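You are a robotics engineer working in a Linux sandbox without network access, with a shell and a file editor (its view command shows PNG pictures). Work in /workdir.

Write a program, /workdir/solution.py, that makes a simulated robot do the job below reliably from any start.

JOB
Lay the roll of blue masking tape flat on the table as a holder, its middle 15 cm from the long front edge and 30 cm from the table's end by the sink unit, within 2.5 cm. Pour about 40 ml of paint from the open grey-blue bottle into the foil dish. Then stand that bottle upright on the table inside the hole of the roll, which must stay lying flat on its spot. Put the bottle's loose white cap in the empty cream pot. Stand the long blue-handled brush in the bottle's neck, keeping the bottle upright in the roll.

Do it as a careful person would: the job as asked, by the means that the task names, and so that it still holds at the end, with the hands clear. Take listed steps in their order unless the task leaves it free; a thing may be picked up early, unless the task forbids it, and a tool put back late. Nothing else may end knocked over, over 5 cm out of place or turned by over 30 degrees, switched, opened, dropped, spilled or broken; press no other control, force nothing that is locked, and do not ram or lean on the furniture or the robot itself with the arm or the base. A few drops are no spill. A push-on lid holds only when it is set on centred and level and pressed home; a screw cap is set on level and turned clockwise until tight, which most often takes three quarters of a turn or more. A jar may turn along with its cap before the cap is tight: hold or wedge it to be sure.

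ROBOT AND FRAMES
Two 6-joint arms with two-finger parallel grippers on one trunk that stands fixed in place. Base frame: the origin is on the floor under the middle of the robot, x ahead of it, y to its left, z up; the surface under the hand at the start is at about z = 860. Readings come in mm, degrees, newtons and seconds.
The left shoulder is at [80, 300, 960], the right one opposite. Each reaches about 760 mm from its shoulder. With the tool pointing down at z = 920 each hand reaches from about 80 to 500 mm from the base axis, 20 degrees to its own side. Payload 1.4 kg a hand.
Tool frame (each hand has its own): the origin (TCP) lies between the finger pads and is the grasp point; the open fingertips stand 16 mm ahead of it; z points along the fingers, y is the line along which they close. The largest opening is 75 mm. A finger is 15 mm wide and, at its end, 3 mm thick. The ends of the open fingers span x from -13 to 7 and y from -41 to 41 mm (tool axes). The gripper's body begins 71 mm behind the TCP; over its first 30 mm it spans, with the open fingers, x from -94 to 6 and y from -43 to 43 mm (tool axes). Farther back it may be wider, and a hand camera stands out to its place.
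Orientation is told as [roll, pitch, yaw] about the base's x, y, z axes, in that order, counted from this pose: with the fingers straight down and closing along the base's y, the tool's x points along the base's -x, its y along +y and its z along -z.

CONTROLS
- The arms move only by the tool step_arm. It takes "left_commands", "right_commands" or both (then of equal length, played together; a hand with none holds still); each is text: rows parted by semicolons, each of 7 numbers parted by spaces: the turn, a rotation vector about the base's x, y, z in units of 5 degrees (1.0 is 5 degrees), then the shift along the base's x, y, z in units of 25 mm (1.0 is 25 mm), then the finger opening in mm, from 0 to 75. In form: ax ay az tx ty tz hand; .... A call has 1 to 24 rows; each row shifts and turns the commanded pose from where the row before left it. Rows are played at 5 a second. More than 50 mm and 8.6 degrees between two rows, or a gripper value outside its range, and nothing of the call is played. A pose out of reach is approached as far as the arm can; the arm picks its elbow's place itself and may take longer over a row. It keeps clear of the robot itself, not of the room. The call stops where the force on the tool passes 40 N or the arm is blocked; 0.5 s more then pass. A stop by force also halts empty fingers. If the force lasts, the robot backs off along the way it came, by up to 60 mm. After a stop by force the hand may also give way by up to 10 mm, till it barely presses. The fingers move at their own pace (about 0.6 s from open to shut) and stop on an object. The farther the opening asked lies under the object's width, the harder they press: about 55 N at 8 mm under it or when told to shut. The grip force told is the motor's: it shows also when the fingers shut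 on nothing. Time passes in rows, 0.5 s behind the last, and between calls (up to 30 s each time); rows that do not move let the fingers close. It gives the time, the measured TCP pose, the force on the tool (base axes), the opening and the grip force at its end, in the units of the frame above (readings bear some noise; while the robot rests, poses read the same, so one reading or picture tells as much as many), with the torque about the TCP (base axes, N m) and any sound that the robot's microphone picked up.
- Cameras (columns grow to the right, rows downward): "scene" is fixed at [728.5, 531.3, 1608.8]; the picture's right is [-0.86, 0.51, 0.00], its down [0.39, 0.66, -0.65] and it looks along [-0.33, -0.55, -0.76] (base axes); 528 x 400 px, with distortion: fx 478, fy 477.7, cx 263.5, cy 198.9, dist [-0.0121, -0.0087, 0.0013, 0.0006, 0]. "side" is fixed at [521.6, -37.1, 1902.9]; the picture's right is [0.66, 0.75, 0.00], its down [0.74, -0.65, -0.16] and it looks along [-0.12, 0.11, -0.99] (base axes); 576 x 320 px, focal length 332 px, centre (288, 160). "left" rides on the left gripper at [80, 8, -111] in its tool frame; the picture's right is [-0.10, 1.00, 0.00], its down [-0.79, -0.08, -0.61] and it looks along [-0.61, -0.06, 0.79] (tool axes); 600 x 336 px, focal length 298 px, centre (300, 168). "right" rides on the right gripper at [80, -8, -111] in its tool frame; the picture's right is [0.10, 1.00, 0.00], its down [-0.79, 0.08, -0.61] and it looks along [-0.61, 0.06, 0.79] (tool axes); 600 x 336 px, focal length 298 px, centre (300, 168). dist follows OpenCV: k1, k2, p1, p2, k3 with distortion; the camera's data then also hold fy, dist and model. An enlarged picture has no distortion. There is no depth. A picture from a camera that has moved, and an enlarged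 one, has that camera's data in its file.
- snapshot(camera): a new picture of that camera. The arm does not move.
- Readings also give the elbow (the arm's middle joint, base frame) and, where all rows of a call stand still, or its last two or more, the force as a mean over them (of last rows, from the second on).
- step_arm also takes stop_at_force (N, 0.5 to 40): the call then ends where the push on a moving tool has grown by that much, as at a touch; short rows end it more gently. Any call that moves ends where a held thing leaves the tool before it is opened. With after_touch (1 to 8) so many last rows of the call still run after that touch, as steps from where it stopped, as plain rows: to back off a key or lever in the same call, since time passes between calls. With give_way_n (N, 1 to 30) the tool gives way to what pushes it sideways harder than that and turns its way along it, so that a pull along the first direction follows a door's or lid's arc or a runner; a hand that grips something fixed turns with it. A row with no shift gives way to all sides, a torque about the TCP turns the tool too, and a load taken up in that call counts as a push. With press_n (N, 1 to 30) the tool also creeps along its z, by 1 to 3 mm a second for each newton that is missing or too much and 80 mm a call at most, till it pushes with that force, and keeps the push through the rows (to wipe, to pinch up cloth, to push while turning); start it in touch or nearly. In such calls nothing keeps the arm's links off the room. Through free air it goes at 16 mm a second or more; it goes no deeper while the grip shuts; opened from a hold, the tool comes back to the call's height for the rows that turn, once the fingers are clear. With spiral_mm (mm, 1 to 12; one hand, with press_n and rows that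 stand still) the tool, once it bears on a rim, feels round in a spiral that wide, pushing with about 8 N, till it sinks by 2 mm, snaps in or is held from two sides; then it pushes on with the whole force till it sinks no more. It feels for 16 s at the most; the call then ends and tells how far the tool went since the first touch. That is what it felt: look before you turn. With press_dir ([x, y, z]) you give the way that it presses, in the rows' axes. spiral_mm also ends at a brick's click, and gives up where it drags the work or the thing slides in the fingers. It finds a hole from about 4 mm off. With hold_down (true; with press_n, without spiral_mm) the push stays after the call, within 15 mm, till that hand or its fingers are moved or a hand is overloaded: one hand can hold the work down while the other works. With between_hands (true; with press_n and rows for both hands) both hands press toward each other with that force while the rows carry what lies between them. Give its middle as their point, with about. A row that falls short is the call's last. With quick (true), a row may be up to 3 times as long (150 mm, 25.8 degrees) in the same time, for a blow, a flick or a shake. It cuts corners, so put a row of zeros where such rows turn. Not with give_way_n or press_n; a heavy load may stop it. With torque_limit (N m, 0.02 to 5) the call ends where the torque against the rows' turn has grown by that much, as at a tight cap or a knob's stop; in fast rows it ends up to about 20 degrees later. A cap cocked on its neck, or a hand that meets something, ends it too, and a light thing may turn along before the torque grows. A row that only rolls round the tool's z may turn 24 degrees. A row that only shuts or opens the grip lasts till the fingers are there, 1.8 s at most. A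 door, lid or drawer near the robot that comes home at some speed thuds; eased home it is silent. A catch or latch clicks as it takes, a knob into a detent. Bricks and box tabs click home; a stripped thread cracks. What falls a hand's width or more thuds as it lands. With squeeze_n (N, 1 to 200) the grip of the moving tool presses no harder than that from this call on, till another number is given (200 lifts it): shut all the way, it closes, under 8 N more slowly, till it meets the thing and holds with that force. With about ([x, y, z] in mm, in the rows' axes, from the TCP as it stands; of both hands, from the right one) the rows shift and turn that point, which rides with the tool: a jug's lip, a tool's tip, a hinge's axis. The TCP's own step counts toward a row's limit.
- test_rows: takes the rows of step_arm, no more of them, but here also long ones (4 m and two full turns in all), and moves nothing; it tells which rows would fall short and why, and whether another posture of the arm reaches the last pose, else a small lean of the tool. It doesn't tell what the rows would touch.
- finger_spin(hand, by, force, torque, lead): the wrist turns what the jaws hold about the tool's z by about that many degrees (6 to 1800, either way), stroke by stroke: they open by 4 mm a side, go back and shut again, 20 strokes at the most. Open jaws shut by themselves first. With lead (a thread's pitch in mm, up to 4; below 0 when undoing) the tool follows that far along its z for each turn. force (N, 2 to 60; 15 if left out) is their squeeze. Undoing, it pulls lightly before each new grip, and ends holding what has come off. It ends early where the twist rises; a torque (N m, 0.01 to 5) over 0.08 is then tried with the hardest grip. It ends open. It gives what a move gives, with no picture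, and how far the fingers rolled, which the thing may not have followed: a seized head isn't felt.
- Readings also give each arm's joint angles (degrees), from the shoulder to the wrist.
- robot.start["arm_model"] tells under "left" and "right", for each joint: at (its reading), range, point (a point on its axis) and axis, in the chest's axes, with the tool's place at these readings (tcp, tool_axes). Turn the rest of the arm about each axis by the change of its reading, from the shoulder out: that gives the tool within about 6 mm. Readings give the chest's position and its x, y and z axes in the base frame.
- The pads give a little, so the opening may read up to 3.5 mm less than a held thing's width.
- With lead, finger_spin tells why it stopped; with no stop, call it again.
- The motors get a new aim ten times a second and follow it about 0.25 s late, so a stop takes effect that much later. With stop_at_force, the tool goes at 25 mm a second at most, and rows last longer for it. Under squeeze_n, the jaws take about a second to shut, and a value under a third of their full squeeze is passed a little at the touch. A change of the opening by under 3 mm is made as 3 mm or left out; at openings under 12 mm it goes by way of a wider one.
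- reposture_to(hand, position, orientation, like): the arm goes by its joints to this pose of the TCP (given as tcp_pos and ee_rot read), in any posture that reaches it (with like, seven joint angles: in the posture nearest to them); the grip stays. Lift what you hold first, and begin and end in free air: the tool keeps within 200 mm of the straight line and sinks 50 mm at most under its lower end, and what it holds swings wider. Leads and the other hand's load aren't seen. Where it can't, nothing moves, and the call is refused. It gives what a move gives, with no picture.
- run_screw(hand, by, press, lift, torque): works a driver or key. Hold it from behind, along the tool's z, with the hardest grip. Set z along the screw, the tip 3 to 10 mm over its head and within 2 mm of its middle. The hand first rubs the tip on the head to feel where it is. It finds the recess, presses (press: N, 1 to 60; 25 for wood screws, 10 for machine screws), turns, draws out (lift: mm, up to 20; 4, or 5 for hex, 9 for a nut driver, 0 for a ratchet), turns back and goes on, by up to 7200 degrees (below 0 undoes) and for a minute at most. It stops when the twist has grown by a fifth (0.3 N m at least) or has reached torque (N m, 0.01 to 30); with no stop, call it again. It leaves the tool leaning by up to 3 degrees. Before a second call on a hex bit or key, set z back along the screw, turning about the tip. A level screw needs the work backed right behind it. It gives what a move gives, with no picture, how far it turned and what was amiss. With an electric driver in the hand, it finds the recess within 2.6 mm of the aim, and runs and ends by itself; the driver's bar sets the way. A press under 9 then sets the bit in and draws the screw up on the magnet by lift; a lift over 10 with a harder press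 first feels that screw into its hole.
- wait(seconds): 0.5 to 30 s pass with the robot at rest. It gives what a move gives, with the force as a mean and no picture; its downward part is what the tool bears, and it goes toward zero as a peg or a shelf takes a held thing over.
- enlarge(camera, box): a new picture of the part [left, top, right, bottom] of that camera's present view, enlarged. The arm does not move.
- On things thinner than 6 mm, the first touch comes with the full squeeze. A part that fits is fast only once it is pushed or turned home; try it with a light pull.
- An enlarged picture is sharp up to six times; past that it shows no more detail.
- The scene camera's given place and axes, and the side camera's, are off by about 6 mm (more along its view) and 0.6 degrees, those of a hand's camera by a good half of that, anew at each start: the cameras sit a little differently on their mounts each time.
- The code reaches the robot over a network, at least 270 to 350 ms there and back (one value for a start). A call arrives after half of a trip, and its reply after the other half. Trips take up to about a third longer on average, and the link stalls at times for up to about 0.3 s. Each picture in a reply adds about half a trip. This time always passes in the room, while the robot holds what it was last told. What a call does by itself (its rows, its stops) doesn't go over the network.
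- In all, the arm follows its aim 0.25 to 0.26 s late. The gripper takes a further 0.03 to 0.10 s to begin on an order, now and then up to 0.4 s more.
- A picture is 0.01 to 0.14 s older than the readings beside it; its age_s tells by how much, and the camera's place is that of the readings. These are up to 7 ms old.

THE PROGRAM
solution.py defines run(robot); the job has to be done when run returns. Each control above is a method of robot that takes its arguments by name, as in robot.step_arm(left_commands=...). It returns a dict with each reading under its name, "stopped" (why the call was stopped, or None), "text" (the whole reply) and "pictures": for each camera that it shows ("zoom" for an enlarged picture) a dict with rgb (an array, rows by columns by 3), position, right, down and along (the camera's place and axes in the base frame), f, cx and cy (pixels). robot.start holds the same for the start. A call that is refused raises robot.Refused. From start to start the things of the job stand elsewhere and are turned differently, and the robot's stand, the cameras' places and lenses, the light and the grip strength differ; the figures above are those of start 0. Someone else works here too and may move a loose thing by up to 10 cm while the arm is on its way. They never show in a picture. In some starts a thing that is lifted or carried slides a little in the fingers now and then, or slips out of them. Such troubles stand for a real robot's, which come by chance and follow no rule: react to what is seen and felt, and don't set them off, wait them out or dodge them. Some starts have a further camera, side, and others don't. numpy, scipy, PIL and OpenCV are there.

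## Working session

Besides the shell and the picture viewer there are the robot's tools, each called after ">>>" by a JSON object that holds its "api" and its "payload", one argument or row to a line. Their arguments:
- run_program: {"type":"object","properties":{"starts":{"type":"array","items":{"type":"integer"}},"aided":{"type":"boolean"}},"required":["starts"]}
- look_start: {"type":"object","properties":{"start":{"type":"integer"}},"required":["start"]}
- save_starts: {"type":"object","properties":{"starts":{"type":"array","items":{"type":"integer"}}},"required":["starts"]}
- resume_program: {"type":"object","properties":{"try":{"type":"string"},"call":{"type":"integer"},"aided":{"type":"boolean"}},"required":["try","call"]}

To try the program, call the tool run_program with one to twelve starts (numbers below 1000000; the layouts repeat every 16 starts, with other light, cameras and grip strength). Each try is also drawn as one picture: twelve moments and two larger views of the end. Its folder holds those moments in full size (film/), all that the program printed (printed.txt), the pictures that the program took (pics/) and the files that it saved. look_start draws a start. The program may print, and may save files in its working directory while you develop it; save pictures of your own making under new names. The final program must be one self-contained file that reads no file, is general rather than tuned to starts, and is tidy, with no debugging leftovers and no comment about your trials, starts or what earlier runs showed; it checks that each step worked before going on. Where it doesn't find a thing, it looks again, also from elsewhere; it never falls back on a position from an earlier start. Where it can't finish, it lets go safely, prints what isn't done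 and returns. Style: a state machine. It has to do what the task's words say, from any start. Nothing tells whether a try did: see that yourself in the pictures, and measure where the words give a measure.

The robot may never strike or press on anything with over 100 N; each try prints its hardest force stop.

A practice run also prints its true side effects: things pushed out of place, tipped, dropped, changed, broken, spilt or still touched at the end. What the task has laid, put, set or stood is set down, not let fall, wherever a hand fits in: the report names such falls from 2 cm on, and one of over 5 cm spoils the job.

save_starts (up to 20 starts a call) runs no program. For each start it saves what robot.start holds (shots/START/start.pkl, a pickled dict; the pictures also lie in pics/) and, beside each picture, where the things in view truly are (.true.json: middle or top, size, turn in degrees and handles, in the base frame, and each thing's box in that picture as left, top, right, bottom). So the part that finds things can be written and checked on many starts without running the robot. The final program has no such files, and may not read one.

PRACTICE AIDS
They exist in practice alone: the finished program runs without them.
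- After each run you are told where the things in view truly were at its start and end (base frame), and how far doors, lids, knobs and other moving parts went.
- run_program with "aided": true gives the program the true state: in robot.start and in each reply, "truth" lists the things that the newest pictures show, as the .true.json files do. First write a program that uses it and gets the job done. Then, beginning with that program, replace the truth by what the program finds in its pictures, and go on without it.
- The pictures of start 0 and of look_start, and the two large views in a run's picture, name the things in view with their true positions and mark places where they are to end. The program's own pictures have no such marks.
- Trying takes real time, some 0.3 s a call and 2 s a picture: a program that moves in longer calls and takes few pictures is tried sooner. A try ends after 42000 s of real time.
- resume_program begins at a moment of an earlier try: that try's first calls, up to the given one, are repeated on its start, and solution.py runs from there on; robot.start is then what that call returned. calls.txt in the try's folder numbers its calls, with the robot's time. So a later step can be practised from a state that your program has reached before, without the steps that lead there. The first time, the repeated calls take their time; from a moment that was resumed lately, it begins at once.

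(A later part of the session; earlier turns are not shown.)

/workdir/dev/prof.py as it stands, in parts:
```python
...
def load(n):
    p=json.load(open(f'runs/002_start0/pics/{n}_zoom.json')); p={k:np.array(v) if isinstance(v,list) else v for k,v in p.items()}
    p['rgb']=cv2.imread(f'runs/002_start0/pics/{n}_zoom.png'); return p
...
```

View /workdir/dev/m1.png

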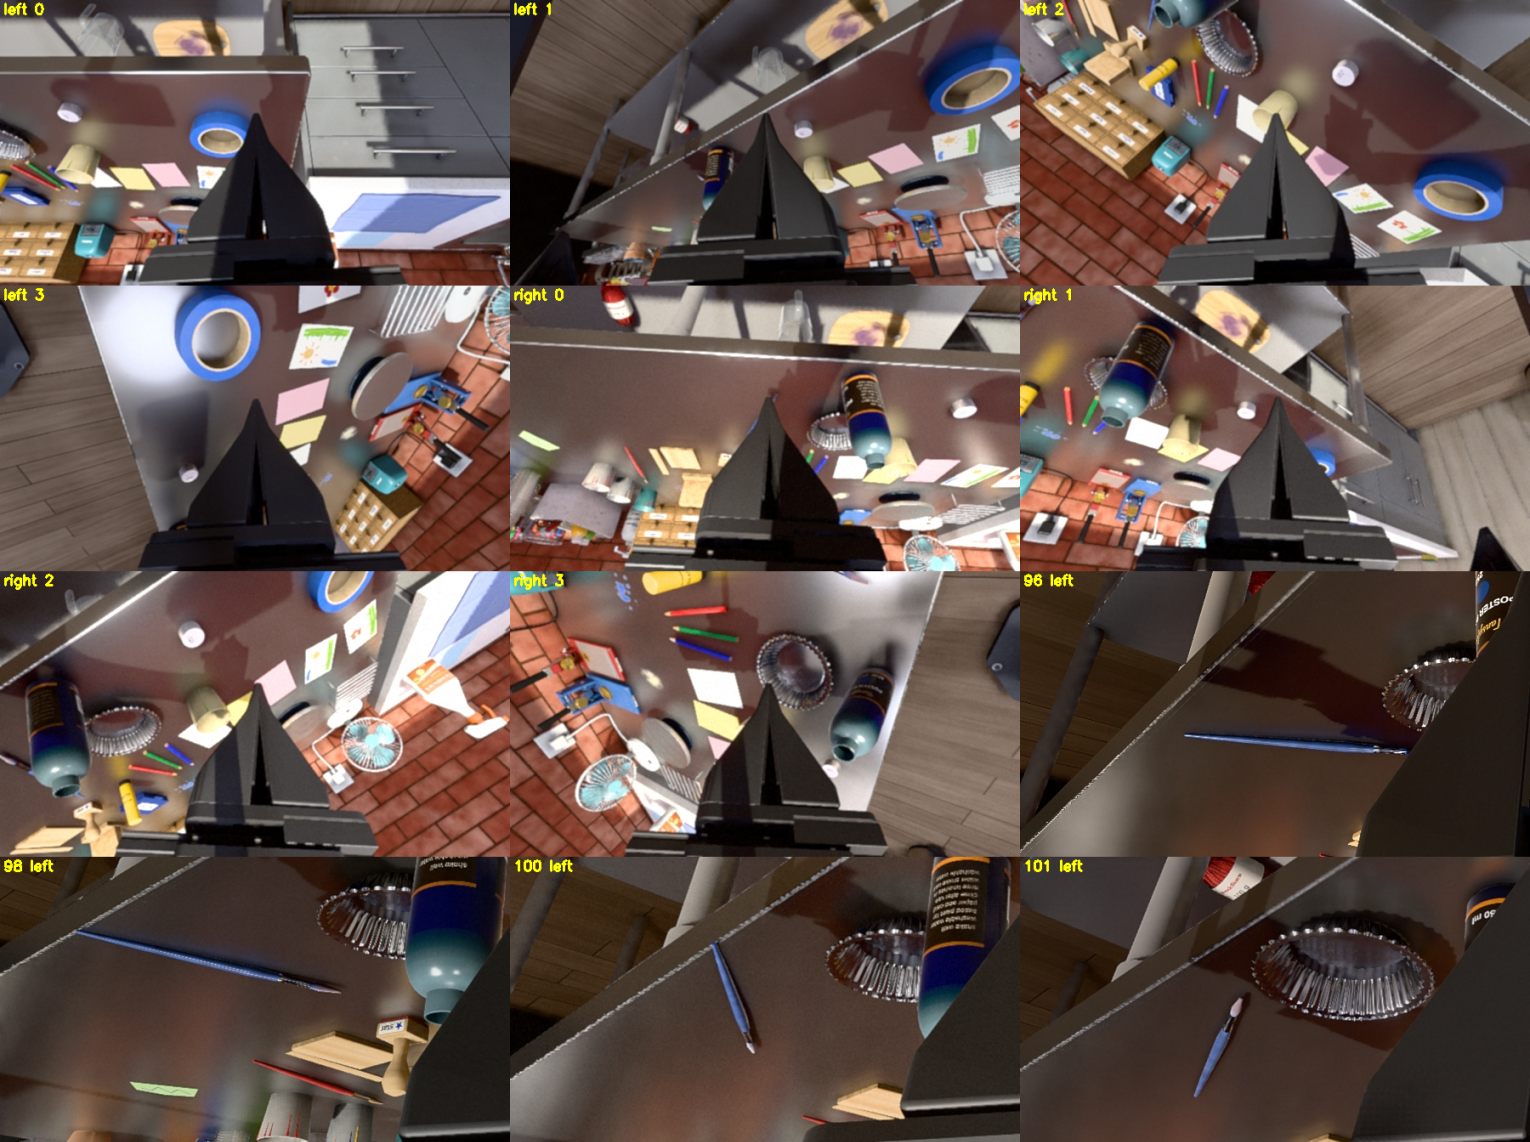

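```bash
cd /workdir; ls; ls dev; wc -l dev/*.py; cat dev/kin.py dev/lib.py
```

```text
dev
pics
runs
shots
solution.py
start0
__pycache__
armfit.py
ba.py
kin.py
lib.py
m1.png
m2.png
mont.py
ov.py
pics.py
prof.py
tr.py
v0.py
   35 dev/armfit.py
   15 dev/ba.py
   53 dev/kin.py
   93 dev/lib.py
   16 dev/mont.py
   28 dev/ov.py
    8 dev/pics.py
   21 dev/prof.py
   20 dev/tr.py
  128 dev/v0.py
  417 total
import numpy as np, pickle
from scipy.spatial.transform import Rotation as Rot
IDX=[0,1,3,4,5,6]
class Kin:
    def __init__(s,start,side):
        m=start['arm_model'][side]
        s.at=np.array(m['at'])[IDX]; s.rng=np.array(m['range'])[IDX]
        s.pt=np.array(m['point'])[IDX]+start['chest position']; s.ax=np.array(m['axis'])[IDX]
        s.ax/=np.linalg.norm(s.ax,axis=1)[:,None]
        s.tcp=np.array(m['tcp'])+start['chest position']
        s.R=Rot.from_matrix(np.array(m['tool_axes']).T).as_matrix()
    def fk(s,q,full=False):
        R=np.eye(3); t=np.zeros(3); P=[];A=[]
        for i in range(6):
            P.append(R@s.pt[i]+t); A.append(R@s.ax[i])
            a=np.radians(q[i]-s.at[i]); k=s.ax[i]
            K=np.array([[0,-k[2],k[1]],[k[2],0,-k[0]],[-k[1],k[0],0]])
            Ri=np.eye(3)+np.sin(a)*K+(1-np.cos(a))*K@K
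            t=t+R@(s.pt[i]-Ri@s.pt[i]); R=R@Ri
        if full: return R@s.tcp+t,R@s.R,np.array(P),np.array(A)
        return R@s.tcp+t,R@s.R
    def ik(s,p,R,q0=None,margin=0,it=60):
        q=np.array(s.at if q0 is None else q0,float)
        lo,hi=s.rng[:,0]+margin,s.rng[:,1]-margin
        for _ in range(it):
            pp,RR,P,A=s.fk(q,True)
            e=np.r_[p-pp,200*Rot.from_matrix(R@RR.T).as_rotvec()]
            if np.linalg.norm(e)<0.05: break
            J=np.vstack([np.cross(A,pp-P).T,200*A.T])
            dq=np.degrees(np.linalg.solve(J.T@J+25*np.eye(6),J.T@e))
            dq*=min(1,20/np.abs(dq).max())
            q=np.clip(q+dq,lo,hi)
        return q,np.linalg.norm(e)
R0=np.diag([-1.,1,-1])
def rpy(r): return Rot.from_euler('xyz',r,degrees=True).as_matrix()@R0
def tool(az,tilt,roll):
    return Rot.from_euler('z',az,degrees=True).as_matrix()@Rot.from_euler('y',-tilt,degrees=True).as_matrix()@R0@Rot.from_euler('z',roll,degrees=True).as_matrix()
if __name__=='__main__':
    st=pickle.load(open('/workdir/shots/0/start.pkl','rb'))
    K=Kin(st,'right')
    print(K.fk([0,25.3,67.3,87.7,89.7,-.2]))
    for z in [868,900,950,1000,1050,1100,1150,1200]:
        o=f'z={z}:'
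        for roll in (0,90):
          for tilt in [0,15,30,45,60,75,90]:
            ok=[]
            q=None
            for r in range(200,800,10):
                q,e=K.ik(np.array([60.+r,-300,z]),tool(0,tilt,roll),None,3)
                if e<1: ok.append(r)
            o+=f' t{tilt}:{ok[0] if ok else 0}-{ok[-1] if ok else 0}'
          o+='\n     r90'
        print(o[:-9])
import numpy as np, pickle, sys
sys.path.insert(0,'/workdir/dev')
from kin import *
class Bot:
    def __init__(s,robot,start=None):
        s.r=robot; st=robot.start; s.last=st
        ref=st if 'arm_model' in st else pickle.load(open('/workdir/shots/0/start.pkl','rb'))
        s.K={h:Kin(ref,h) for h in('left','right')}
        s.cmd={h:(np.array(st[h+'_tcp_pos']),rpy(st[h+'_ee_rot'])) for h in s.K}
        s.gap={h:75 for h in s.K}; s.log=[]
        s.truth={}; s.note(st)
    def note(s,r):
        for t in r.get('truth',[]): s.truth[t['name']]=t
    def q(s,h): return np.array(s.last[h+'_joint angles'])[IDX]
    def pose(s,h): return np.array(s.last[h+'_tcp_pos']),rpy(s.last[h+'_ee_rot'])
    def play(s,h,poses,gap=None,**kw):
        if gap is not None: s.gap[h]=gap
        for k in range(0,len(poses),24):
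            rows=[];p0,R0_=s.cmd[h]
            for p,R in poses[k:k+24]:
                rv=Rot.from_matrix(R@R0_.T).as_rotvec(degrees=True)/5
                rows.append(' '.join(f'{v:.4f}' for v in [*rv,*((p-p0)/25),s.gap[h]])); p0,R0_=p,R
            r=s.r.step_arm(**{h+'_commands':';'.join(rows)},**kw); s.last=r; s.cmd[h]=(p0,R0_); s.note(r)
            ex=[l for l in r['text'].split('\n') if not l.startswith(('left_','right_','chest','t:','left joints','right joints'))]
            if ex or r['stopped']: print('  >',r['stopped'],ex)
            if r['stopped']:
                s.cmd[h]=s.pose(h); break
        return r
    def line(s,h,p,R=None,v=30,w=6,gap=None,hold=0,**kw):
        p0,R0_=s.cmd[h]; R=R0_ if R is None else R; p=np.array(p,float)
        rv=Rot.from_matrix(R@R0_.T).as_rotvec()
        n=max(1,int(np.ceil(max(np.linalg.norm(p-p0)/v,np.degrees(np.linalg.norm(rv))/w))))
        return s.play(h,[(p0+(p-p0)*k/n,Rot.from_rotvec(rv*k/n).as_matrix()@R0_) for k in range(1,n+1)]+[(p,R)]*hold,gap,**kw)
    def joint(s,h,p,R,hold=1,gap=None,**kw):
        K=s.K[h]; q0,_=K.ik(*s.cmd[h],s.q(h)); q1,e=K.ik(np.array(p,float),R,q0,2)
        if e>1: print('unreach',h,p,e); return None
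        for n in range(1,200):
            P=[K.fk(q0+(q1-q0)*k/n) for k in range(n+1)]
            if all(np.linalg.norm(a[0]-b[0])<40 and Rot.from_matrix(a[1]@b[1].T).magnitude()<np.radians(7.5) for a,b in zip(P,P[1:])): break
        return s.play(h,P[1:]+[P[-1]]*hold,gap,**kw)
    def polar(s,h,az,r,z):
        return np.array([60+r*np.cos(np.radians(az)),(300 if h=='left' else -300)+r*np.sin(np.radians(az)),z])
    def azr(s,h,p):
        d=np.array(p[:2])-[60,300 if h=='left' else -300]; return np.degrees(np.arctan2(d[1],d[0])),np.hypot(*d)
    def snap(s,cam,tag='',box=None):
        r=s.r.snapshot(camera=cam) if box is None else s.r.enlarge(camera=cam,box=[int(round(v)) for v in box])
        s.note(r); p=r['pictures'][cam if box is None else 'zoom']
        s.log.append(dict(cam=cam,tag=tag,pic=p,state={k:v for k,v in s.last.items() if k not in('pictures','truth','text')},cmd=dict(s.cmd),truth=dict(s.truth),zoom=box is not None))
        return p
    def save(s):
        pickle.dump(dict(log=s.log,start=s.r.start),open('log.pkl','wb'))
    def err(s,h):
        p,R=s.pose(h); return np.round(p-s.cmd[h][0],1),np.round(Rot.from_matrix(R@s.cmd[h][1].T).as_rotvec(degrees=True),1),s.last[h+'_ft_force']
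def proj(p,X):
    d=np.asarray(X,float)-p['position']; z=d@p['along']
    return np.stack([p['cx']+p['f']*(d@p['right'])/z,p['cy']+p['f']*(d@p['down'])/z],-1)
def zbox(p,X,size):
    uv=proj(p,X); z=(np.array(X)-p['position'])@p['along']; H,W=p['rgb'].shape[:2]
    hh=min(max(size/2*p['f']/z,H/12),H/2); hw=hh*W/H
    u=np.clip(uv[0],hw,W-hw); v=np.clip(uv[1],hh,H-hh)
    return [u-hw,v-hh,u+hw,v+hh]
KP=np.array([80,80,80,10,10,10.])
class Bot2(Bot):
    """desired poses with load feed-forward"""
    def __init__(s,robot):
        super().__init__(robot); s.des=dict(s.cmd); s.m={h:0. for h in s.K}; s.com={h:np.zeros(3) for h in s.K}; s.bias={h:np.zeros(6) for h in s.K}; s.tr=[]
    def sag(s,h,q):
        p,R,P,A=s.K[h].fk(q,True); c=p+R@s.com[h]
        return np.degrees(np.cross(A,c-P)[:,2]*1e-3*-9.81/KP)
    def run(s,h,poses,gap=None,**kw):
        K=s.K[h]; q=s.q(h); out=[]
        for p,R in poses:
            q,e=K.ik(p,R,q); out.append(K.fk(q-s.m[h]*s.sag(h,q)+s.bias[h]))
        s.des[h]=poses[-1]; s.qd=q
        r=s.play(h,out,gap,**kw)
        s.tr.append(dict(h=h,qd=q,qc=K.ik(*s.cmd[h],q)[0],q=s.q(h),t=r['t'],m=s.m[h],sag=s.sag(h,q),F=r[h+'_ft_force'],T=r[h+'_ft_torque'],truth=dict(s.truth),pose=s.pose(h)))
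        return r
    def line(s,h,p,R=None,v=30,w=6,gap=None,hold=0,**kw):
        p0,R0_=s.des[h]; R=R0_ if R is None else R; p=np.array(p,float)
        rv=Rot.from_matrix(R@R0_.T).as_rotvec()
        n=max(1,int(np.ceil(max(np.linalg.norm(p-p0)/v,np.degrees(np.linalg.norm(rv))/w))))
        return s.run(h,[(p0+(p-p0)*k/n,Rot.from_rotvec(rv*k/n).as_matrix()@R0_) for k in range(1,n+1)]+[(p,R)]*hold,gap,**kw)
    def joint(s,h,p,R,hold=1,gap=None,**kw):
        K=s.K[h]; q0,_=K.ik(*s.des[h],s.q(h)); q1,e=K.ik(np.array(p,float),R,q0,2)
        if e>1: print('unreach',h,p,e)
        for n in range(1,200):
            P=[K.fk(q0+(q1-q0)*k/n) for k in range(n+1)]
            if all(np.linalg.norm(a[0]-b[0])<35 and Rot.from_matrix(a[1]@b[1].T).magnitude()<np.radians(6.5) for a,b in zip(P,P[1:])): break
        return s.run(h,P[1:]+[P[-1]]*hold,gap,**kw)
    def err(s,h):
        p,R=s.pose(h); return np.round(p-s.des[h][0],1).tolist(),np.round(Rot.from_matrix(R@s.des[h][1].T).as_rotvec(degrees=True),1).tolist(),np.round(s.q(h)-s.qd,2).tolist()
    def save(s):
        pickle.dump(dict(log=s.log,start=s.r.start,tr=s.tr),open('log.pkl','wb'))
```

```bash
cd /workdir; cat dev/v0.py; cat dev/ov.py dev/pics.py dev/mont.py; cat solution.py
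```

```text
"""first vision core, for calibration studies with truth"""
import sys; sys.path.insert(0,'/workdir/dev')
from lib import *
import cv2
FING=[(16,-4,4,3),(0,-10,5,4.5),(-11,-18,5,7),(-36,-38,6,15),(-52,-58,7,21.5),(-71,-94,7,23)]
class View:
    def __init__(s,p,tool=None,gap=75):
        rgb=p['rgb']; s.f=p['f']; s.c=np.array([p['cx'],p['cy']])-0.5
        if 'dist' in p:
            rgb=cv2.undistort(rgb,np.array([[p['f'],0,s.c[0]],[0,p['fy'],s.c[1]],[0,0,1]]),np.array(p['dist']))
        s.rgb=rgb; s.pos=np.array(p['position']); s.R=Rot.from_matrix(np.array([p['right'],p['down'],p['along']]).T).as_matrix()
        s.pos0,s.R0=s.pos.copy(),s.R.copy()
        s.lab=cv2.GaussianBlur(cv2.cvtColor(rgb.astype(np.float32)/255,cv2.COLOR_RGB2Lab),(0,0),0.7)
        s.H,s.W=rgb.shape[:2]; m=np.zeros((s.H,s.W),np.uint8)
        if tool is not None:
            P,R=tool
            for sg in(-1,1):
                sec=[[(x,sg*(gap/2+y),z) for x in(a,b) for y in(0,t)] for z,a,b,t in FING]
                for a,b in zip(sec,sec[1:]):
                    cv2.fillConvexPoly(m,cv2.convexHull(s.proj(P+np.array(a+b)@R.T).astype(np.int32)),1)
            box=[(x,y,z) for x in(-94,7) for y in(-60,60) for z in(-66,-90)]
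            cv2.fillConvexPoly(m,cv2.convexHull(s.proj(P+np.array(box)@R.T).astype(np.int32)),1)
            k=int(s.f/298*9)*2+1; m=cv2.dilate(m,cv2.getStructuringElement(cv2.MORPH_ELLIPSE,(k,k)))
        m[:3]=m[-3:]=1; m[:,:3]=m[:,-3:]=1
        s.free=m==0
    def proj(s,X):
        d=(X-s.pos)@s.R; return s.c+s.f*d[...,:2]/np.maximum(d[...,2:],1)
    def ok(s,uv):
        i=np.clip(np.round(uv),0,[s.W-1,s.H-1]).astype(int); return s.free[i[...,1],i[...,0]]
    def at(s,img,uv):
        u=uv.astype(np.float32).reshape(-1,uv.shape[-2],2)
        return cv2.remap(img,u[...,0],u[...,1],cv2.INTER_LINEAR,borderMode=cv2.BORDER_REPLICATE).reshape(uv.shape[:-1]+img.shape[2:])
    def edges(s,uv,n,w):
        k=np.arange(-w-1,w+1.1,1.0); t=n[:,::-1]*[1,-1]
        pr=sum(s.at(s.lab,uv[:,None]+k[None,:,None]*n[:,None]+a*t[:,None]) for a in(-1.5,0,1.5))/3
        g=np.linalg.norm(pr[:,2:]-pr[:,:-2],axis=2); k=k[1:-1]
        pk=np.zeros_like(g,bool); pk[:,1:-1]=(g[:,1:-1]>=g[:,:-2])&(g[:,1:-1]>g[:,2:])
        sc=pk*np.minimum(g,15)*np.exp(-0.5*(k/(0.6*w))**2); j=np.clip(sc.argmax(1),1,len(k)-2); i=np.arange(len(j))
        a,b,c=g[i,j-1],g[i,j],g[i,j+1]
        return k[j]+np.clip(0.5*(a-c)/np.minimum(a-2*b+c,-1e-6),-.5,.5),np.where(sc[i,j]>0,b,0)
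SH={'masking tape':dict(rings=[(55.3,24.5,'all'),(41,24.5,'all'),(38,24.5,'all')],walls=[(55.3,2,55.3,23)],hull=[(55,0),(55,25)]),
 'paint bottle':dict(rings=[(11.5,146,'top')],walls=[(25.5,10,25.5,105),(11.5,135,11.5,145)],hull=[(26,0),(26,115),(12,146)]),
 'paint bottle cap':dict(rings=[(15,17,'all'),(15,0,'near')],walls=[(15,2,15,15)],hull=[(15,0),(15,17)]),
 'mixing pot':dict(rings=[(33.4,60,'top'),(28.5,0,'near')],walls=[(28.9,5,33,55)],hull=[(29,0),(33,60)]),
 'foil dish':dict(rings=[],walls=[],hull=[(42,0),(60,24)])}
def contour(sh,c,eye,step):
    d=eye-c; D=np.hypot(*d[:2]); a0=np.arctan2(d[1],d[0]); X=[];T=[];G=[];N=[]
    for g,(r,z,w) in enumerate(sh['rings']):
        n=int(np.clip(2*np.pi*r/step,12,80)); a=np.linspace(-np.pi,np.pi,n,endpoint=False)
        if w=='near': a=a[np.abs(a)<1.2]
        if w=='top' and d[2]<z+0.2*D: continue
        a=a+a0; e=np.c_[np.cos(a),np.sin(a),0*a]
        X.append(c+r*e+[0,0,z]); T.append(np.c_[-e[:,1],e[:,0],0*a]); G.append(np.full(len(a),g)); N.append(e)
    for g,(r0,z0,r1,z1) in enumerate(sh['walls']):
        cs=(r0+(r1-r0)*(d[2]-z0)/(z1-z0))/D
        if abs(cs)>.8: continue
        n=int(np.clip((z1-z0)/step*D/np.linalg.norm(d),2,30)); k=np.linspace(0,1,n)[:,None]
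        for sg in(-1,1):
            a=a0+sg*np.arccos(cs); e=np.array([np.cos(a),np.sin(a),0]); p0=r0*e+[0,0,z0]; p1=r1*e+[0,0,z1]
            X.append(c+p0+k*(p1-p0)); T.append(np.tile((p1-p0)/np.linalg.norm(p1-p0),(n,1))); G.append(np.full(n,10+g)); N.append(np.tile(e,(n,1)))
    if not X: return np.zeros((0,3)),np.zeros((0,3)),np.zeros(0),np.zeros((0,3))
    return np.vstack(X),np.vstack(T),np.concatenate(G),np.vstack(N)
A=np.linspace(0,2*np.pi,16,endpoint=False)
def scene_pts(v,T):
    out=[]; hull={}
    for n,sh in SH.items():
        if n in T:
            c=np.array([*T[n]['centre'][:2],860.]); H=np.vstack([c+np.c_[r*np.cos(A),r*np.sin(A),0*A+z] for r,z in sh['hull']])
            if ((H-v.pos)@v.R[:,2]).min()>30: hull[n]=(np.linalg.norm(c-v.pos),cv2.convexHull(v.proj(H).astype(np.float32)),c)
    def vis(X,me,dist):
        uv=v.proj(X); ok=v.ok(uv)&((X-v.pos)@v.R[:,2]>30)
        for m,(dd,h,_) in hull.items():
            if m!=me and dd<dist: ok&=np.array([cv2.pointPolygonTest(h,(float(a),float(b)),True)<-4 for a,b in uv],bool)
        return ok
    for n,(dist,_,c) in hull.items():
        X,Tt,G,N=contour(SH[n],c,v.pos,4*dist/v.f)
        if len(X): ok=vis(X,n,dist); out+=[(n,X[ok],Tt[ok],G[ok],N[ok])]
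    C=T['steel table']['top']; x,y=C[0]-460,C[1]+700
    for n,X,t,N in(('front',np.c_[np.full(100,x+1.),np.linspace(y-15,y-1100,100),np.full(100,859.5)],[0,1.,0],[-1.,0,0]),('end',np.c_[np.linspace(x+15,x+300,30),np.full(30,y-1.),np.full(30,859.5)],[1.,0,0],[0,1.,0])):
        ok=vis(X,n,1e9); out.append((n,X[ok],np.tile(t,(ok.sum(),1)),np.zeros(ok.sum()),np.tile(N,(ok.sum(),1))))
    return out
def normals(v,X,T):
    uv=v.proj(X); t=v.proj(X+0.1*T)-uv; t/=np.linalg.norm(t,axis=-1,keepdims=True)+1e-12
    return uv,t[...,::-1]*[1,-1]
def orient(v,blur):
    gx=cv2.Sobel(v.lab,-1,1,0)/4; gy=cv2.Sobel(v.lab,-1,0,1)/4
    xx,yy,xy=(gx*gx).sum(2),(gy*gy).sum(2),(gx*gy).sum(2); tr=xx+yy+36
    return cv2.GaussianBlur(np.dstack([(xx-yy)/tr,2*xy/tr])*v.free[...,None],(0,0),blur)
def fitpose(v,T,sig=(0.05,12)):
    S=scene_pts(v,T); X=np.vstack([s[1] for s in S]); Tt=np.vstack([s[2] for s in S]); wt=np.concatenate([np.full(len(s[1]),.3 if s[0] in('front','end') else 1) for s in S])
    if len(X)<30: return None
    O=orient(v,1.2); best=(-1,)
    for roll in np.radians(np.arange(-4,4.1,1)):
        v.R=v.R0@Rot.from_rotvec([0,0,roll]).as_matrix(); uv,n=normals(v,X,Tt); d2=np.c_[n[:,0]**2-n[:,1]**2,2*n[:,0]*n[:,1]]*wt[:,None]
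        g=np.stack(np.meshgrid(*[np.arange(-26,27,1.5)]*2),-1).reshape(-1,1,2)*v.f/298
        sc=(v.at(O,uv+g)*d2).sum((1,2)); k=sc.argmax()
        if sc[k]>best[0]: best=(sc[k],roll,g[k,0])
    v.R=v.R0@Rot.from_rotvec([best[2][1]/v.f,-best[2][0]/v.f,0]).as_matrix()@Rot.from_rotvec([0,0,best[1]]).as_matrix()
    for w in(6,5,4,4,3,3,3,2,2):
        S=scene_pts(v,T); X=np.vstack([s[1] for s in S]); Tt=np.vstack([s[2] for s in S]); wt=np.concatenate([np.full(len(s[1]),.3 if s[0] in('front','end') else 1) for s in S])
        uv,n=normals(v,X,Tt); r,g=v.edges(uv,n,w)
        d=(X-v.pos)@v.R; z=d[:,2]; a=v.f/z[:,None]*np.c_[n,-(n*d[:,:2]).sum(1)/z]@v.R.T
        J=np.c_[-np.cross(X-v.pos,a),-a]; W=wt*np.clip(g/8,0,1)/(1+(r/(0.25*w))**2)/1.0**2
        x=np.r_[Rot.from_matrix(v.R@v.R0.T).as_rotvec(),v.pos-v.pos0]; Pi=np.diag(1/np.repeat(sig,3)**2)
        Hs=J.T@(W[:,None]*J); dx=np.linalg.solve(Hs+Pi,J.T@(W*r)-Pi@x)
        v.R=Rot.from_rotvec(dx[:3]).as_matrix()@v.R; v.pos=v.pos+dx[3:]
    return dict(x=np.r_[Rot.from_matrix(v.R@v.R0.T).as_rotvec(),v.pos-v.pos0],H=Hs,inl=np.mean((np.abs(r)<1)&(g>3)),n=len(r),S=S,r=r,g=g,a=a)
def show(v,S,k=1):
    im=cv2.resize(np.ascontiguousarray(v.rgb[...,::-1]),None,fx=k,fy=k,interpolation=cv2.INTER_CUBIC)
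    for c in cv2.findContours(v.free.astype(np.uint8),cv2.RETR_LIST,cv2.CHAIN_APPROX_SIMPLE)[0]: cv2.polylines(im,[c*k],True,(255,0,255))
    for s in S:
        for u in v.proj(s[1]): im[int(round((u[1]+.5)*k-.5)),int(round((u[0]+.5)*k-.5))]=(0,255,0)
    return im
def mkview(l):
    h=l['cam']; st=l['state']
    return View(l['pic'],(np.array(st[h+'_tcp_pos']),rpy(st[h+'_ee_rot'])),st[h+'_finger_gap']) if h in('left','right') else View(l['pic'])
if __name__=='__main__':
    from mont import mont
    np.set_printoptions(precision=1,suppress=True,linewidth=200)
    D=pickle.load(open(sys.argv[1]+'/log.pkl','rb')); res=[]; ims=[]
    for i,l in enumerate(D['log']):
        v=mkview(l); f=fitpose(v,D['log'][-1]['truth'])
        if f is None: continue
        sd=np.sqrt(np.diag(np.linalg.inv(f['H']+np.diag(1/np.repeat((0.05,12),3)**2))))
        if len(sys.argv)>2: print(i,l['cam'][0],np.degrees(f['x'][:3]),f['x'][3:],'inl %.2f'%f['inl'],f['n'],'sd',np.degrees(sd[:3]).max().round(1),sd[3:].max().round(1))
        res.append(dict(f,i=i,cam=l['cam'],state=l['state'],pos=v.pos,R=v.R,pos0=v.pos0,R0=v.R0)); ims.append(show(v,f['S']))
    pickle.dump(res,open(sys.argv[1]+'/poses.pkl','wb'))
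    if len(sys.argv)>2: mont([ims[int(k)] for k in sys.argv[2:]],2,'/workdir/dev/m1.png',1)
import sys; sys.path.insert(0,'/workdir/dev')
from lib import *
import cv2
from mont import mont
A=np.linspace(0,2*np.pi,48,endpoint=False)
def circ(c,r,z): return np.c_[c[0]+r*np.cos(A),c[1]+r*np.sin(A),np.full(len(A),z)]
def shapes(T):
    S=[]
    for n,l in {'masking tape':[(56,25),(38,25)],'paint bottle':[(13,146),(26,2)],'foil dish':[(60,24)],'paint bottle cap':[(15.5,17)],'mixing pot':[(33,60)]}.items():
        if n in T:
            for r,z in l: S.append(circ(T[n]['centre'],r,860+z))
    if 'art brush' in T:
        t=T['art brush']; d=np.array([np.cos(np.radians(t['yaw'])),np.sin(np.radians(t['yaw'])),0])
        S.append(np.array(t['centre'])+np.linspace(-112,112,20)[:,None]*d)
    if 'steel table' in T:
        c=T['steel table']['top']; x,y=c[0]-460,c[1]+700
        S.append(np.c_[np.full(100,x),np.linspace(y,y-1200,100),np.full(100,860)]); S.append(np.c_[np.linspace(x,x+500,50),np.full(50,y),np.full(50,860)])
    return S
def draw(p,T,k=1):
    im=cv2.resize(np.ascontiguousarray(p['rgb'][...,::-1]),None,fx=k,fy=k,interpolation=cv2.INTER_CUBIC)
    for X in shapes(T):
        X=X[(X-p['position'])@p['along']>20]
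        for u in proj(p,X): 
            if np.abs(u).max()<5000: cv2.circle(im,tuple(int(round(v*k)) for v in u),1,(0,255,0),-1)
    return im
if __name__=='__main__':
    L=pickle.load(open(sys.argv[1]+'/log.pkl','rb'))['log']; ii=[int(a) for a in sys.argv[2:]]
    mont([draw(L[i]['pic'],L[i]['truth']) for i in ii],3,'/workdir/dev/m1.png',1,[f"{i} {L[i]['cam']} {L[i]['tag']}" for i in ii])
import sys,pickle,cv2,numpy as np
sys.path.insert(0,'/workdir/dev')
from mont import mont
L=pickle.load(open(sys.argv[1]+'/log.pkl','rb'))['log']
if len(sys.argv)==2:
    print(' | '.join(f"{i} {l['cam']} {l['tag']}" for i,l in enumerate(L))); sys.exit()
cols=int(sys.argv[2]); sc=float(sys.argv[3]); ii=[int(a) for a in sys.argv[4:]]
mont([np.ascontiguousarray(L[i]['pic']['rgb'][...,::-1]) for i in ii],cols,'/workdir/dev/m1.png',sc,[f"{i} {L[i]['cam']} {L[i]['tag']}" for i in ii])
import sys,cv2,numpy as np
def mont(ims,cols,out,scale=1.0,labels=None):
    ims=[cv2.imread(i) if isinstance(i,str) else i for i in ims]
    h=max(i.shape[0] for i in ims); w=max(i.shape[1] for i in ims)
    rows=(len(ims)+cols-1)//cols
    M=np.zeros((rows*h,cols*w,3),np.uint8)
    for k,i in enumerate(ims):
        i=i.copy()
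        if labels: cv2.putText(i,str(labels[k]),(4,16),0,0.55,(0,255,255),2)
        M[k//cols*h:k//cols*h+i.shape[0],k%cols*w:k%cols*w+i.shape[1]]=i
    if scale!=1: M=cv2.resize(M,None,fx=scale,fy=scale,interpolation=cv2.INTER_AREA if scale<1 else cv2.INTER_CUBIC)
    cv2.imwrite(out,M)
if __name__=='__main__':
    out,cols,scale=sys.argv[1],int(sys.argv[2]),float(sys.argv[3])
    f=sys.argv[4:]
    mont(f,cols,out,scale,[x.split('/')[-1][:-4] if 'shots' not in x else x.split('/')[1] for x in f])
import sys; sys.path.insert(0,'/workdir/dev')
from lib import *
def run(robot):
    sys.stdout=open('out.txt','w',buffering=1)
    b=Bot2(robot); T=dict(b.truth)
    for h in('left','right'):
        b.line(h,b.cmd[h][0]+[-30,0,110],gap=0)
        b.joint(h,b.polar(h,0,250,1060),tool(0,15,0))
    for c in('scene','side'):
        p=b.snap(c); H,W=p['rgb'].shape[:2]
        b.snap(c,'wide',zbox(p,[540,-200,880],480))
    for h,sg in(('left',-1),('right',1)):
        for k,(az,r,z,tl,ro) in enumerate([(-5,280,1070,16,0),(35,300,1070,18,0),(40,490,1090,33,70),(0,480,1090,28,-80)]):
            b.joint(h,b.polar(h,sg*az,r,z),tool(sg*az,tl,sg*ro),hold=2)
            p=b.snap(h,k); n=0
            names=['masking tape','paint bottle','paint bottle cap','mixing pot','foil dish','art brush']
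            rng=np.random.default_rng(k+int(robot.start['pictures']['scene']['f']*10))
            for nm in rng.permutation(names):
                if nm not in b.truth: continue
                c=np.array(b.truth[nm]['centre']); uv=proj(p,c)
                if (c-p['position'])@p['along']>50 and 50<uv[0]<550 and 30<uv[1]<260 and abs(uv[0]-300)>0.6*(uv[1]-110) and n<2:
                    b.snap(h,str(nm),zbox(p,c,max(b.truth[nm]['size'])*0.9+60)); n+=1
        b.joint(h,b.polar(h,0,250,1060),tool(0,15,0))
    b.save()
```

```bash
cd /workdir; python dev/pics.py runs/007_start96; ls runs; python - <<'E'
import pickle
D=pickle.load(open('/workdir/runs/007_start96/log.pkl','rb'))
for k,v in D['log'][-1]['truth'].items(): print(v)
print(D['start']['arm_model']['right'])
print(D['log'][5]['state'])
print({k:v for k,v in D['log'][5]['pic'].items() if k!='rgb'})
E
```

```text
0 scene  | 1 scene wide | 2 side  | 3 side wide | 4 left 0 | 5 left paint bottle cap | 6 left mixing pot | 7 left 1 | 8 left art brush | 9 left paint bottle cap | 10 left 2 | 11 left paint bottle | 12 left paint bottle cap | 13 left 3 | 14 left paint bottle cap | 15 left masking tape | 16 right 0 | 17 right mixing pot | 18 right art brush | 19 right 1 | 20 right masking tape | 21 right paint bottle cap | 22 right 2 | 23 right paint bottle | 24 right mixing pot | 25 right 3 | 26 right foil dish
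002_start0
004_start3
005_start3
006_start3
007_start100
007_start101
007_start104
007_start105
007_start108
007_start109
007_start111
007_start96
007_start97
007_start98
{'name': 'masking tape', 'centre': [429.0, 254.0, 872.0], 'size': [112.0, 112.0, 25.0], 'yaw': -107.0, 'tilt': 0, 'foot_top_z': [860.0, 885.0]}
{'name': 'steel table', 'top': [830.0, -250.0, 860.0], 'size': [880.0, 1240.0], 'yaw': -180.0}
{'name': 'paint bottle', 'centre': [463.0, -26.0, 933.0], 'size': [52.0, 52.0, 146.0], 'yaw': -78.0, 'tilt': 0, 'foot_top_z': [860.0, 1006.0]}
{'name': 'foil dish', 'centre': [529.0, -161.0, 872.0], 'size': [124.0, 120.0, 24.0], 'yaw': -64.0, 'tilt': 0, 'foot_top_z': [860.0, 884.0]}
{'name': 'paint bottle cap', 'centre': [450.0, 50.0, 868.0], 'size': [31.0, 31.0, 17.0], 'yaw': -180.0, 'tilt': 0, 'foot_top_z': [860.0, 877.0]}
{'name': 'mixing pot', 'centre': [601.0, -13.0, 890.0], 'size': [68.0, 66.0, 60.0], 'yaw': 173.0, 'tilt': 0, 'foot_top_z': [860.0, 920.0]}
{'name': 'art brush', 'centre': [497.0, -334.0, 865.0], 'size': [225.0, 9.0, 10.0], 'yaw': 30.0, 'tilt': 0, 'foot_top_z': [860.0, 870.0]}
{'name': 'glue stick', 'centre': [690.0, -270.0, 904.0], 'size': [24.0, 24.0, 89.0], 'yaw': -90.0, 'tilt': 0, 'foot_top_z': [860.0, 949.0]}
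{'name': 'glue stick cap', 'centre': [690.0, -270.0, 943.0], 'size': [26.0, 26.0, 29.0], 'yaw': -90.0, 'tilt': 0, 'foot_top_z': [928.0, 957.0]}
{'name': 'rubber stamp', 'centre': [690.0, -370.0, 899.0], 'size': [40.0, 40.0, 78.0], 'yaw': -102.0, 'tilt': 0, 'foot_top_z': [860.0, 938.0]}
{'name': 'blunt pencil', 'centre': [728.0, -141.0, 864.0], 'size': [7.0, 7.0, 150.0], 'yaw': -97.0, 'tilt': 90, 'foot_top_z': [859.0, 869.0]}
{'name': 'wooden plaque', 'centre': [710.0, -490.0, 864.0], 'size': [100.0, 80.0, 8.0], 'yaw': -180.0, 'tilt': 0, 'foot_top_z': [860.0, 868.0]}
{'name': 'blank card', 'centre': [705.0, 139.0, 860.0], 'size': [125.0, 78.0, 1.0], 'yaw': -176.0, 'tilt': 0, 'foot_top_z': [860.0, 861.0]}
{'name': 'flower painting', 'centre': [705.0, 370.0, 860.0], 'size': [125.0, 78.0, 1.0], 'yaw': -169.0, 'tilt': 0, 'foot_top_z': [860.0, 861.0]}
{'name': 'ink pad lid', 'centre': [830.0, -324.0, 876.0], 'handles': [[830.0, -283.0, 876.0]], 'moves': 'turns', 'axis': [1.0, 0.0, 0.0], 'pivot': [830.0, -362.0, 870.0], 'now': -0.0, 'shut_open': [0.0, 115.0]}
{'name': 'sun painting', 'centre': [720.0, 255.0, 860.0], 'size': [125.0, 78.0, 1.0], 'yaw': 172.0, 'tilt': 0, 'foot_top_z': [860.0, 861.0]}
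{'name': 'paint blue', 'top': [463.0, -26.0, 864.0], 'size': [34.0, 34.0], 'yaw': -78.0}
{'name': 'wire drying rack', 'centre': [905.0, 340.0, 881.0], 'size': [176.0, 136.0, 43.0], 'yaw': -180.0, 'tilt': 0, 'foot_top_z': [860.0, 903.0]}
{'name': 'turntable plate', 'centre': [900.0, 150.0, 904.0], 'handles': [[817.0, 150.0, 904.0]], 'moves': 'turns', 'axis': [0.0, 0.0, 1.0], 'pivot': [900.0, 150.0, 900.0], 'now': 0.0, 'shut_open': [0.0, 360.0]}
{'at': [-0.07, 26.65, 0.0, 93.26, 59.98, 89.66, -0.23], 'range': [[-148.0, 173.0], [-88.0, 118.0], [0.0, 0.0], [2.0, 175.0], [-88.0, 88.0], [2.0, 178.0], [-118.0, 118.0]], 'point': [[60.0, -300.0, -40.9], [80.0, -300.0, 0.0], [80.0, -300.0, 0.0], [198.4, -300.1, 236.0], [440.7, -300.4, 165.8], [480.3, -300.5, 91.9], [440.9, -300.2, 56.5]], 'axis': [[0.0, 0.0, 1.0], [0.0012, 1.0, 0.0], [0.0, 0.0, 0.0], [0.0012, 1.0, 0.0], [0.0012, 1.0, 0.0], [-1.0, 0.0012, -0.002], [0.002, 0.0059, -1.0]], 'slides': [False, False, False, False, False, False, False], 'tcp': [397.2, -299.6, -74.5], 'tool_axes': [[-1.0, -0.0028, -0.002], [-0.0028, 1.0, 0.0059], [0.002, 0.0059, -1.0]]}
{'stopped': None, 't': 10.1, 'left_tcp_pos': [338.6, 323.1, 1069.9], 'left_ee_rot': [0.0, -16.0, 4.9], 'left_ft_force': [-0.4, -0.6, -1.3], 'left_mean force': [-2.05, -0.53, -2.31], 'left_ft_torque': [-0.01, -0.05, -0.02], 'left_finger_gap': 0.0, 'left_grip_force': 42.1, 'left_joint angles': [-4.7, -0.1, 0.0, 83.2, 80.9, 90.0, 0.1], 'left_elbow': [80.0, 301.9, 1223.9], 'right_tcp_pos': [310.4, -300.1, 1060.5], 'right_ee_rot': [0.2, -14.9, 0.1], 'right_ft_force': [2.7, -0.1, 1.5], 'right_mean force': [1.87, -0.27, 1.78], 'right_ft_torque': [0.03, 0.01, 0.0], 'right_finger_gap': 0.0, 'right_grip_force': 42.2, 'right_joint angles': [-0.2, -6.0, 0.0, 90.9, 80.2, 89.7, -0.3], 'right_elbow':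 [52.0, -300.1, 1222.9], "left joints allow a turn about the tool's z of": [120.0, -120.0], 'chest position': [-0.2, 0.0, 960.0], 'chest axes': [[1.0, 0.0, 0.0], [0.0, 1.0, 0.0], [0.0, 0.0, 1.0]]}
{'position': array([ 230.1,  322.1, 1154.3]), 'right': array([0.0095, 0.9996, 0.0271]), 'down': array([ 0.5937, -0.0274,  0.8042]), 'along': array([ 0.8046,  0.0086, -0.5938]), 'f': 1314.5, 'cx': 1323.5, 'cy': 520.9, 'age_s': 0.098}
```

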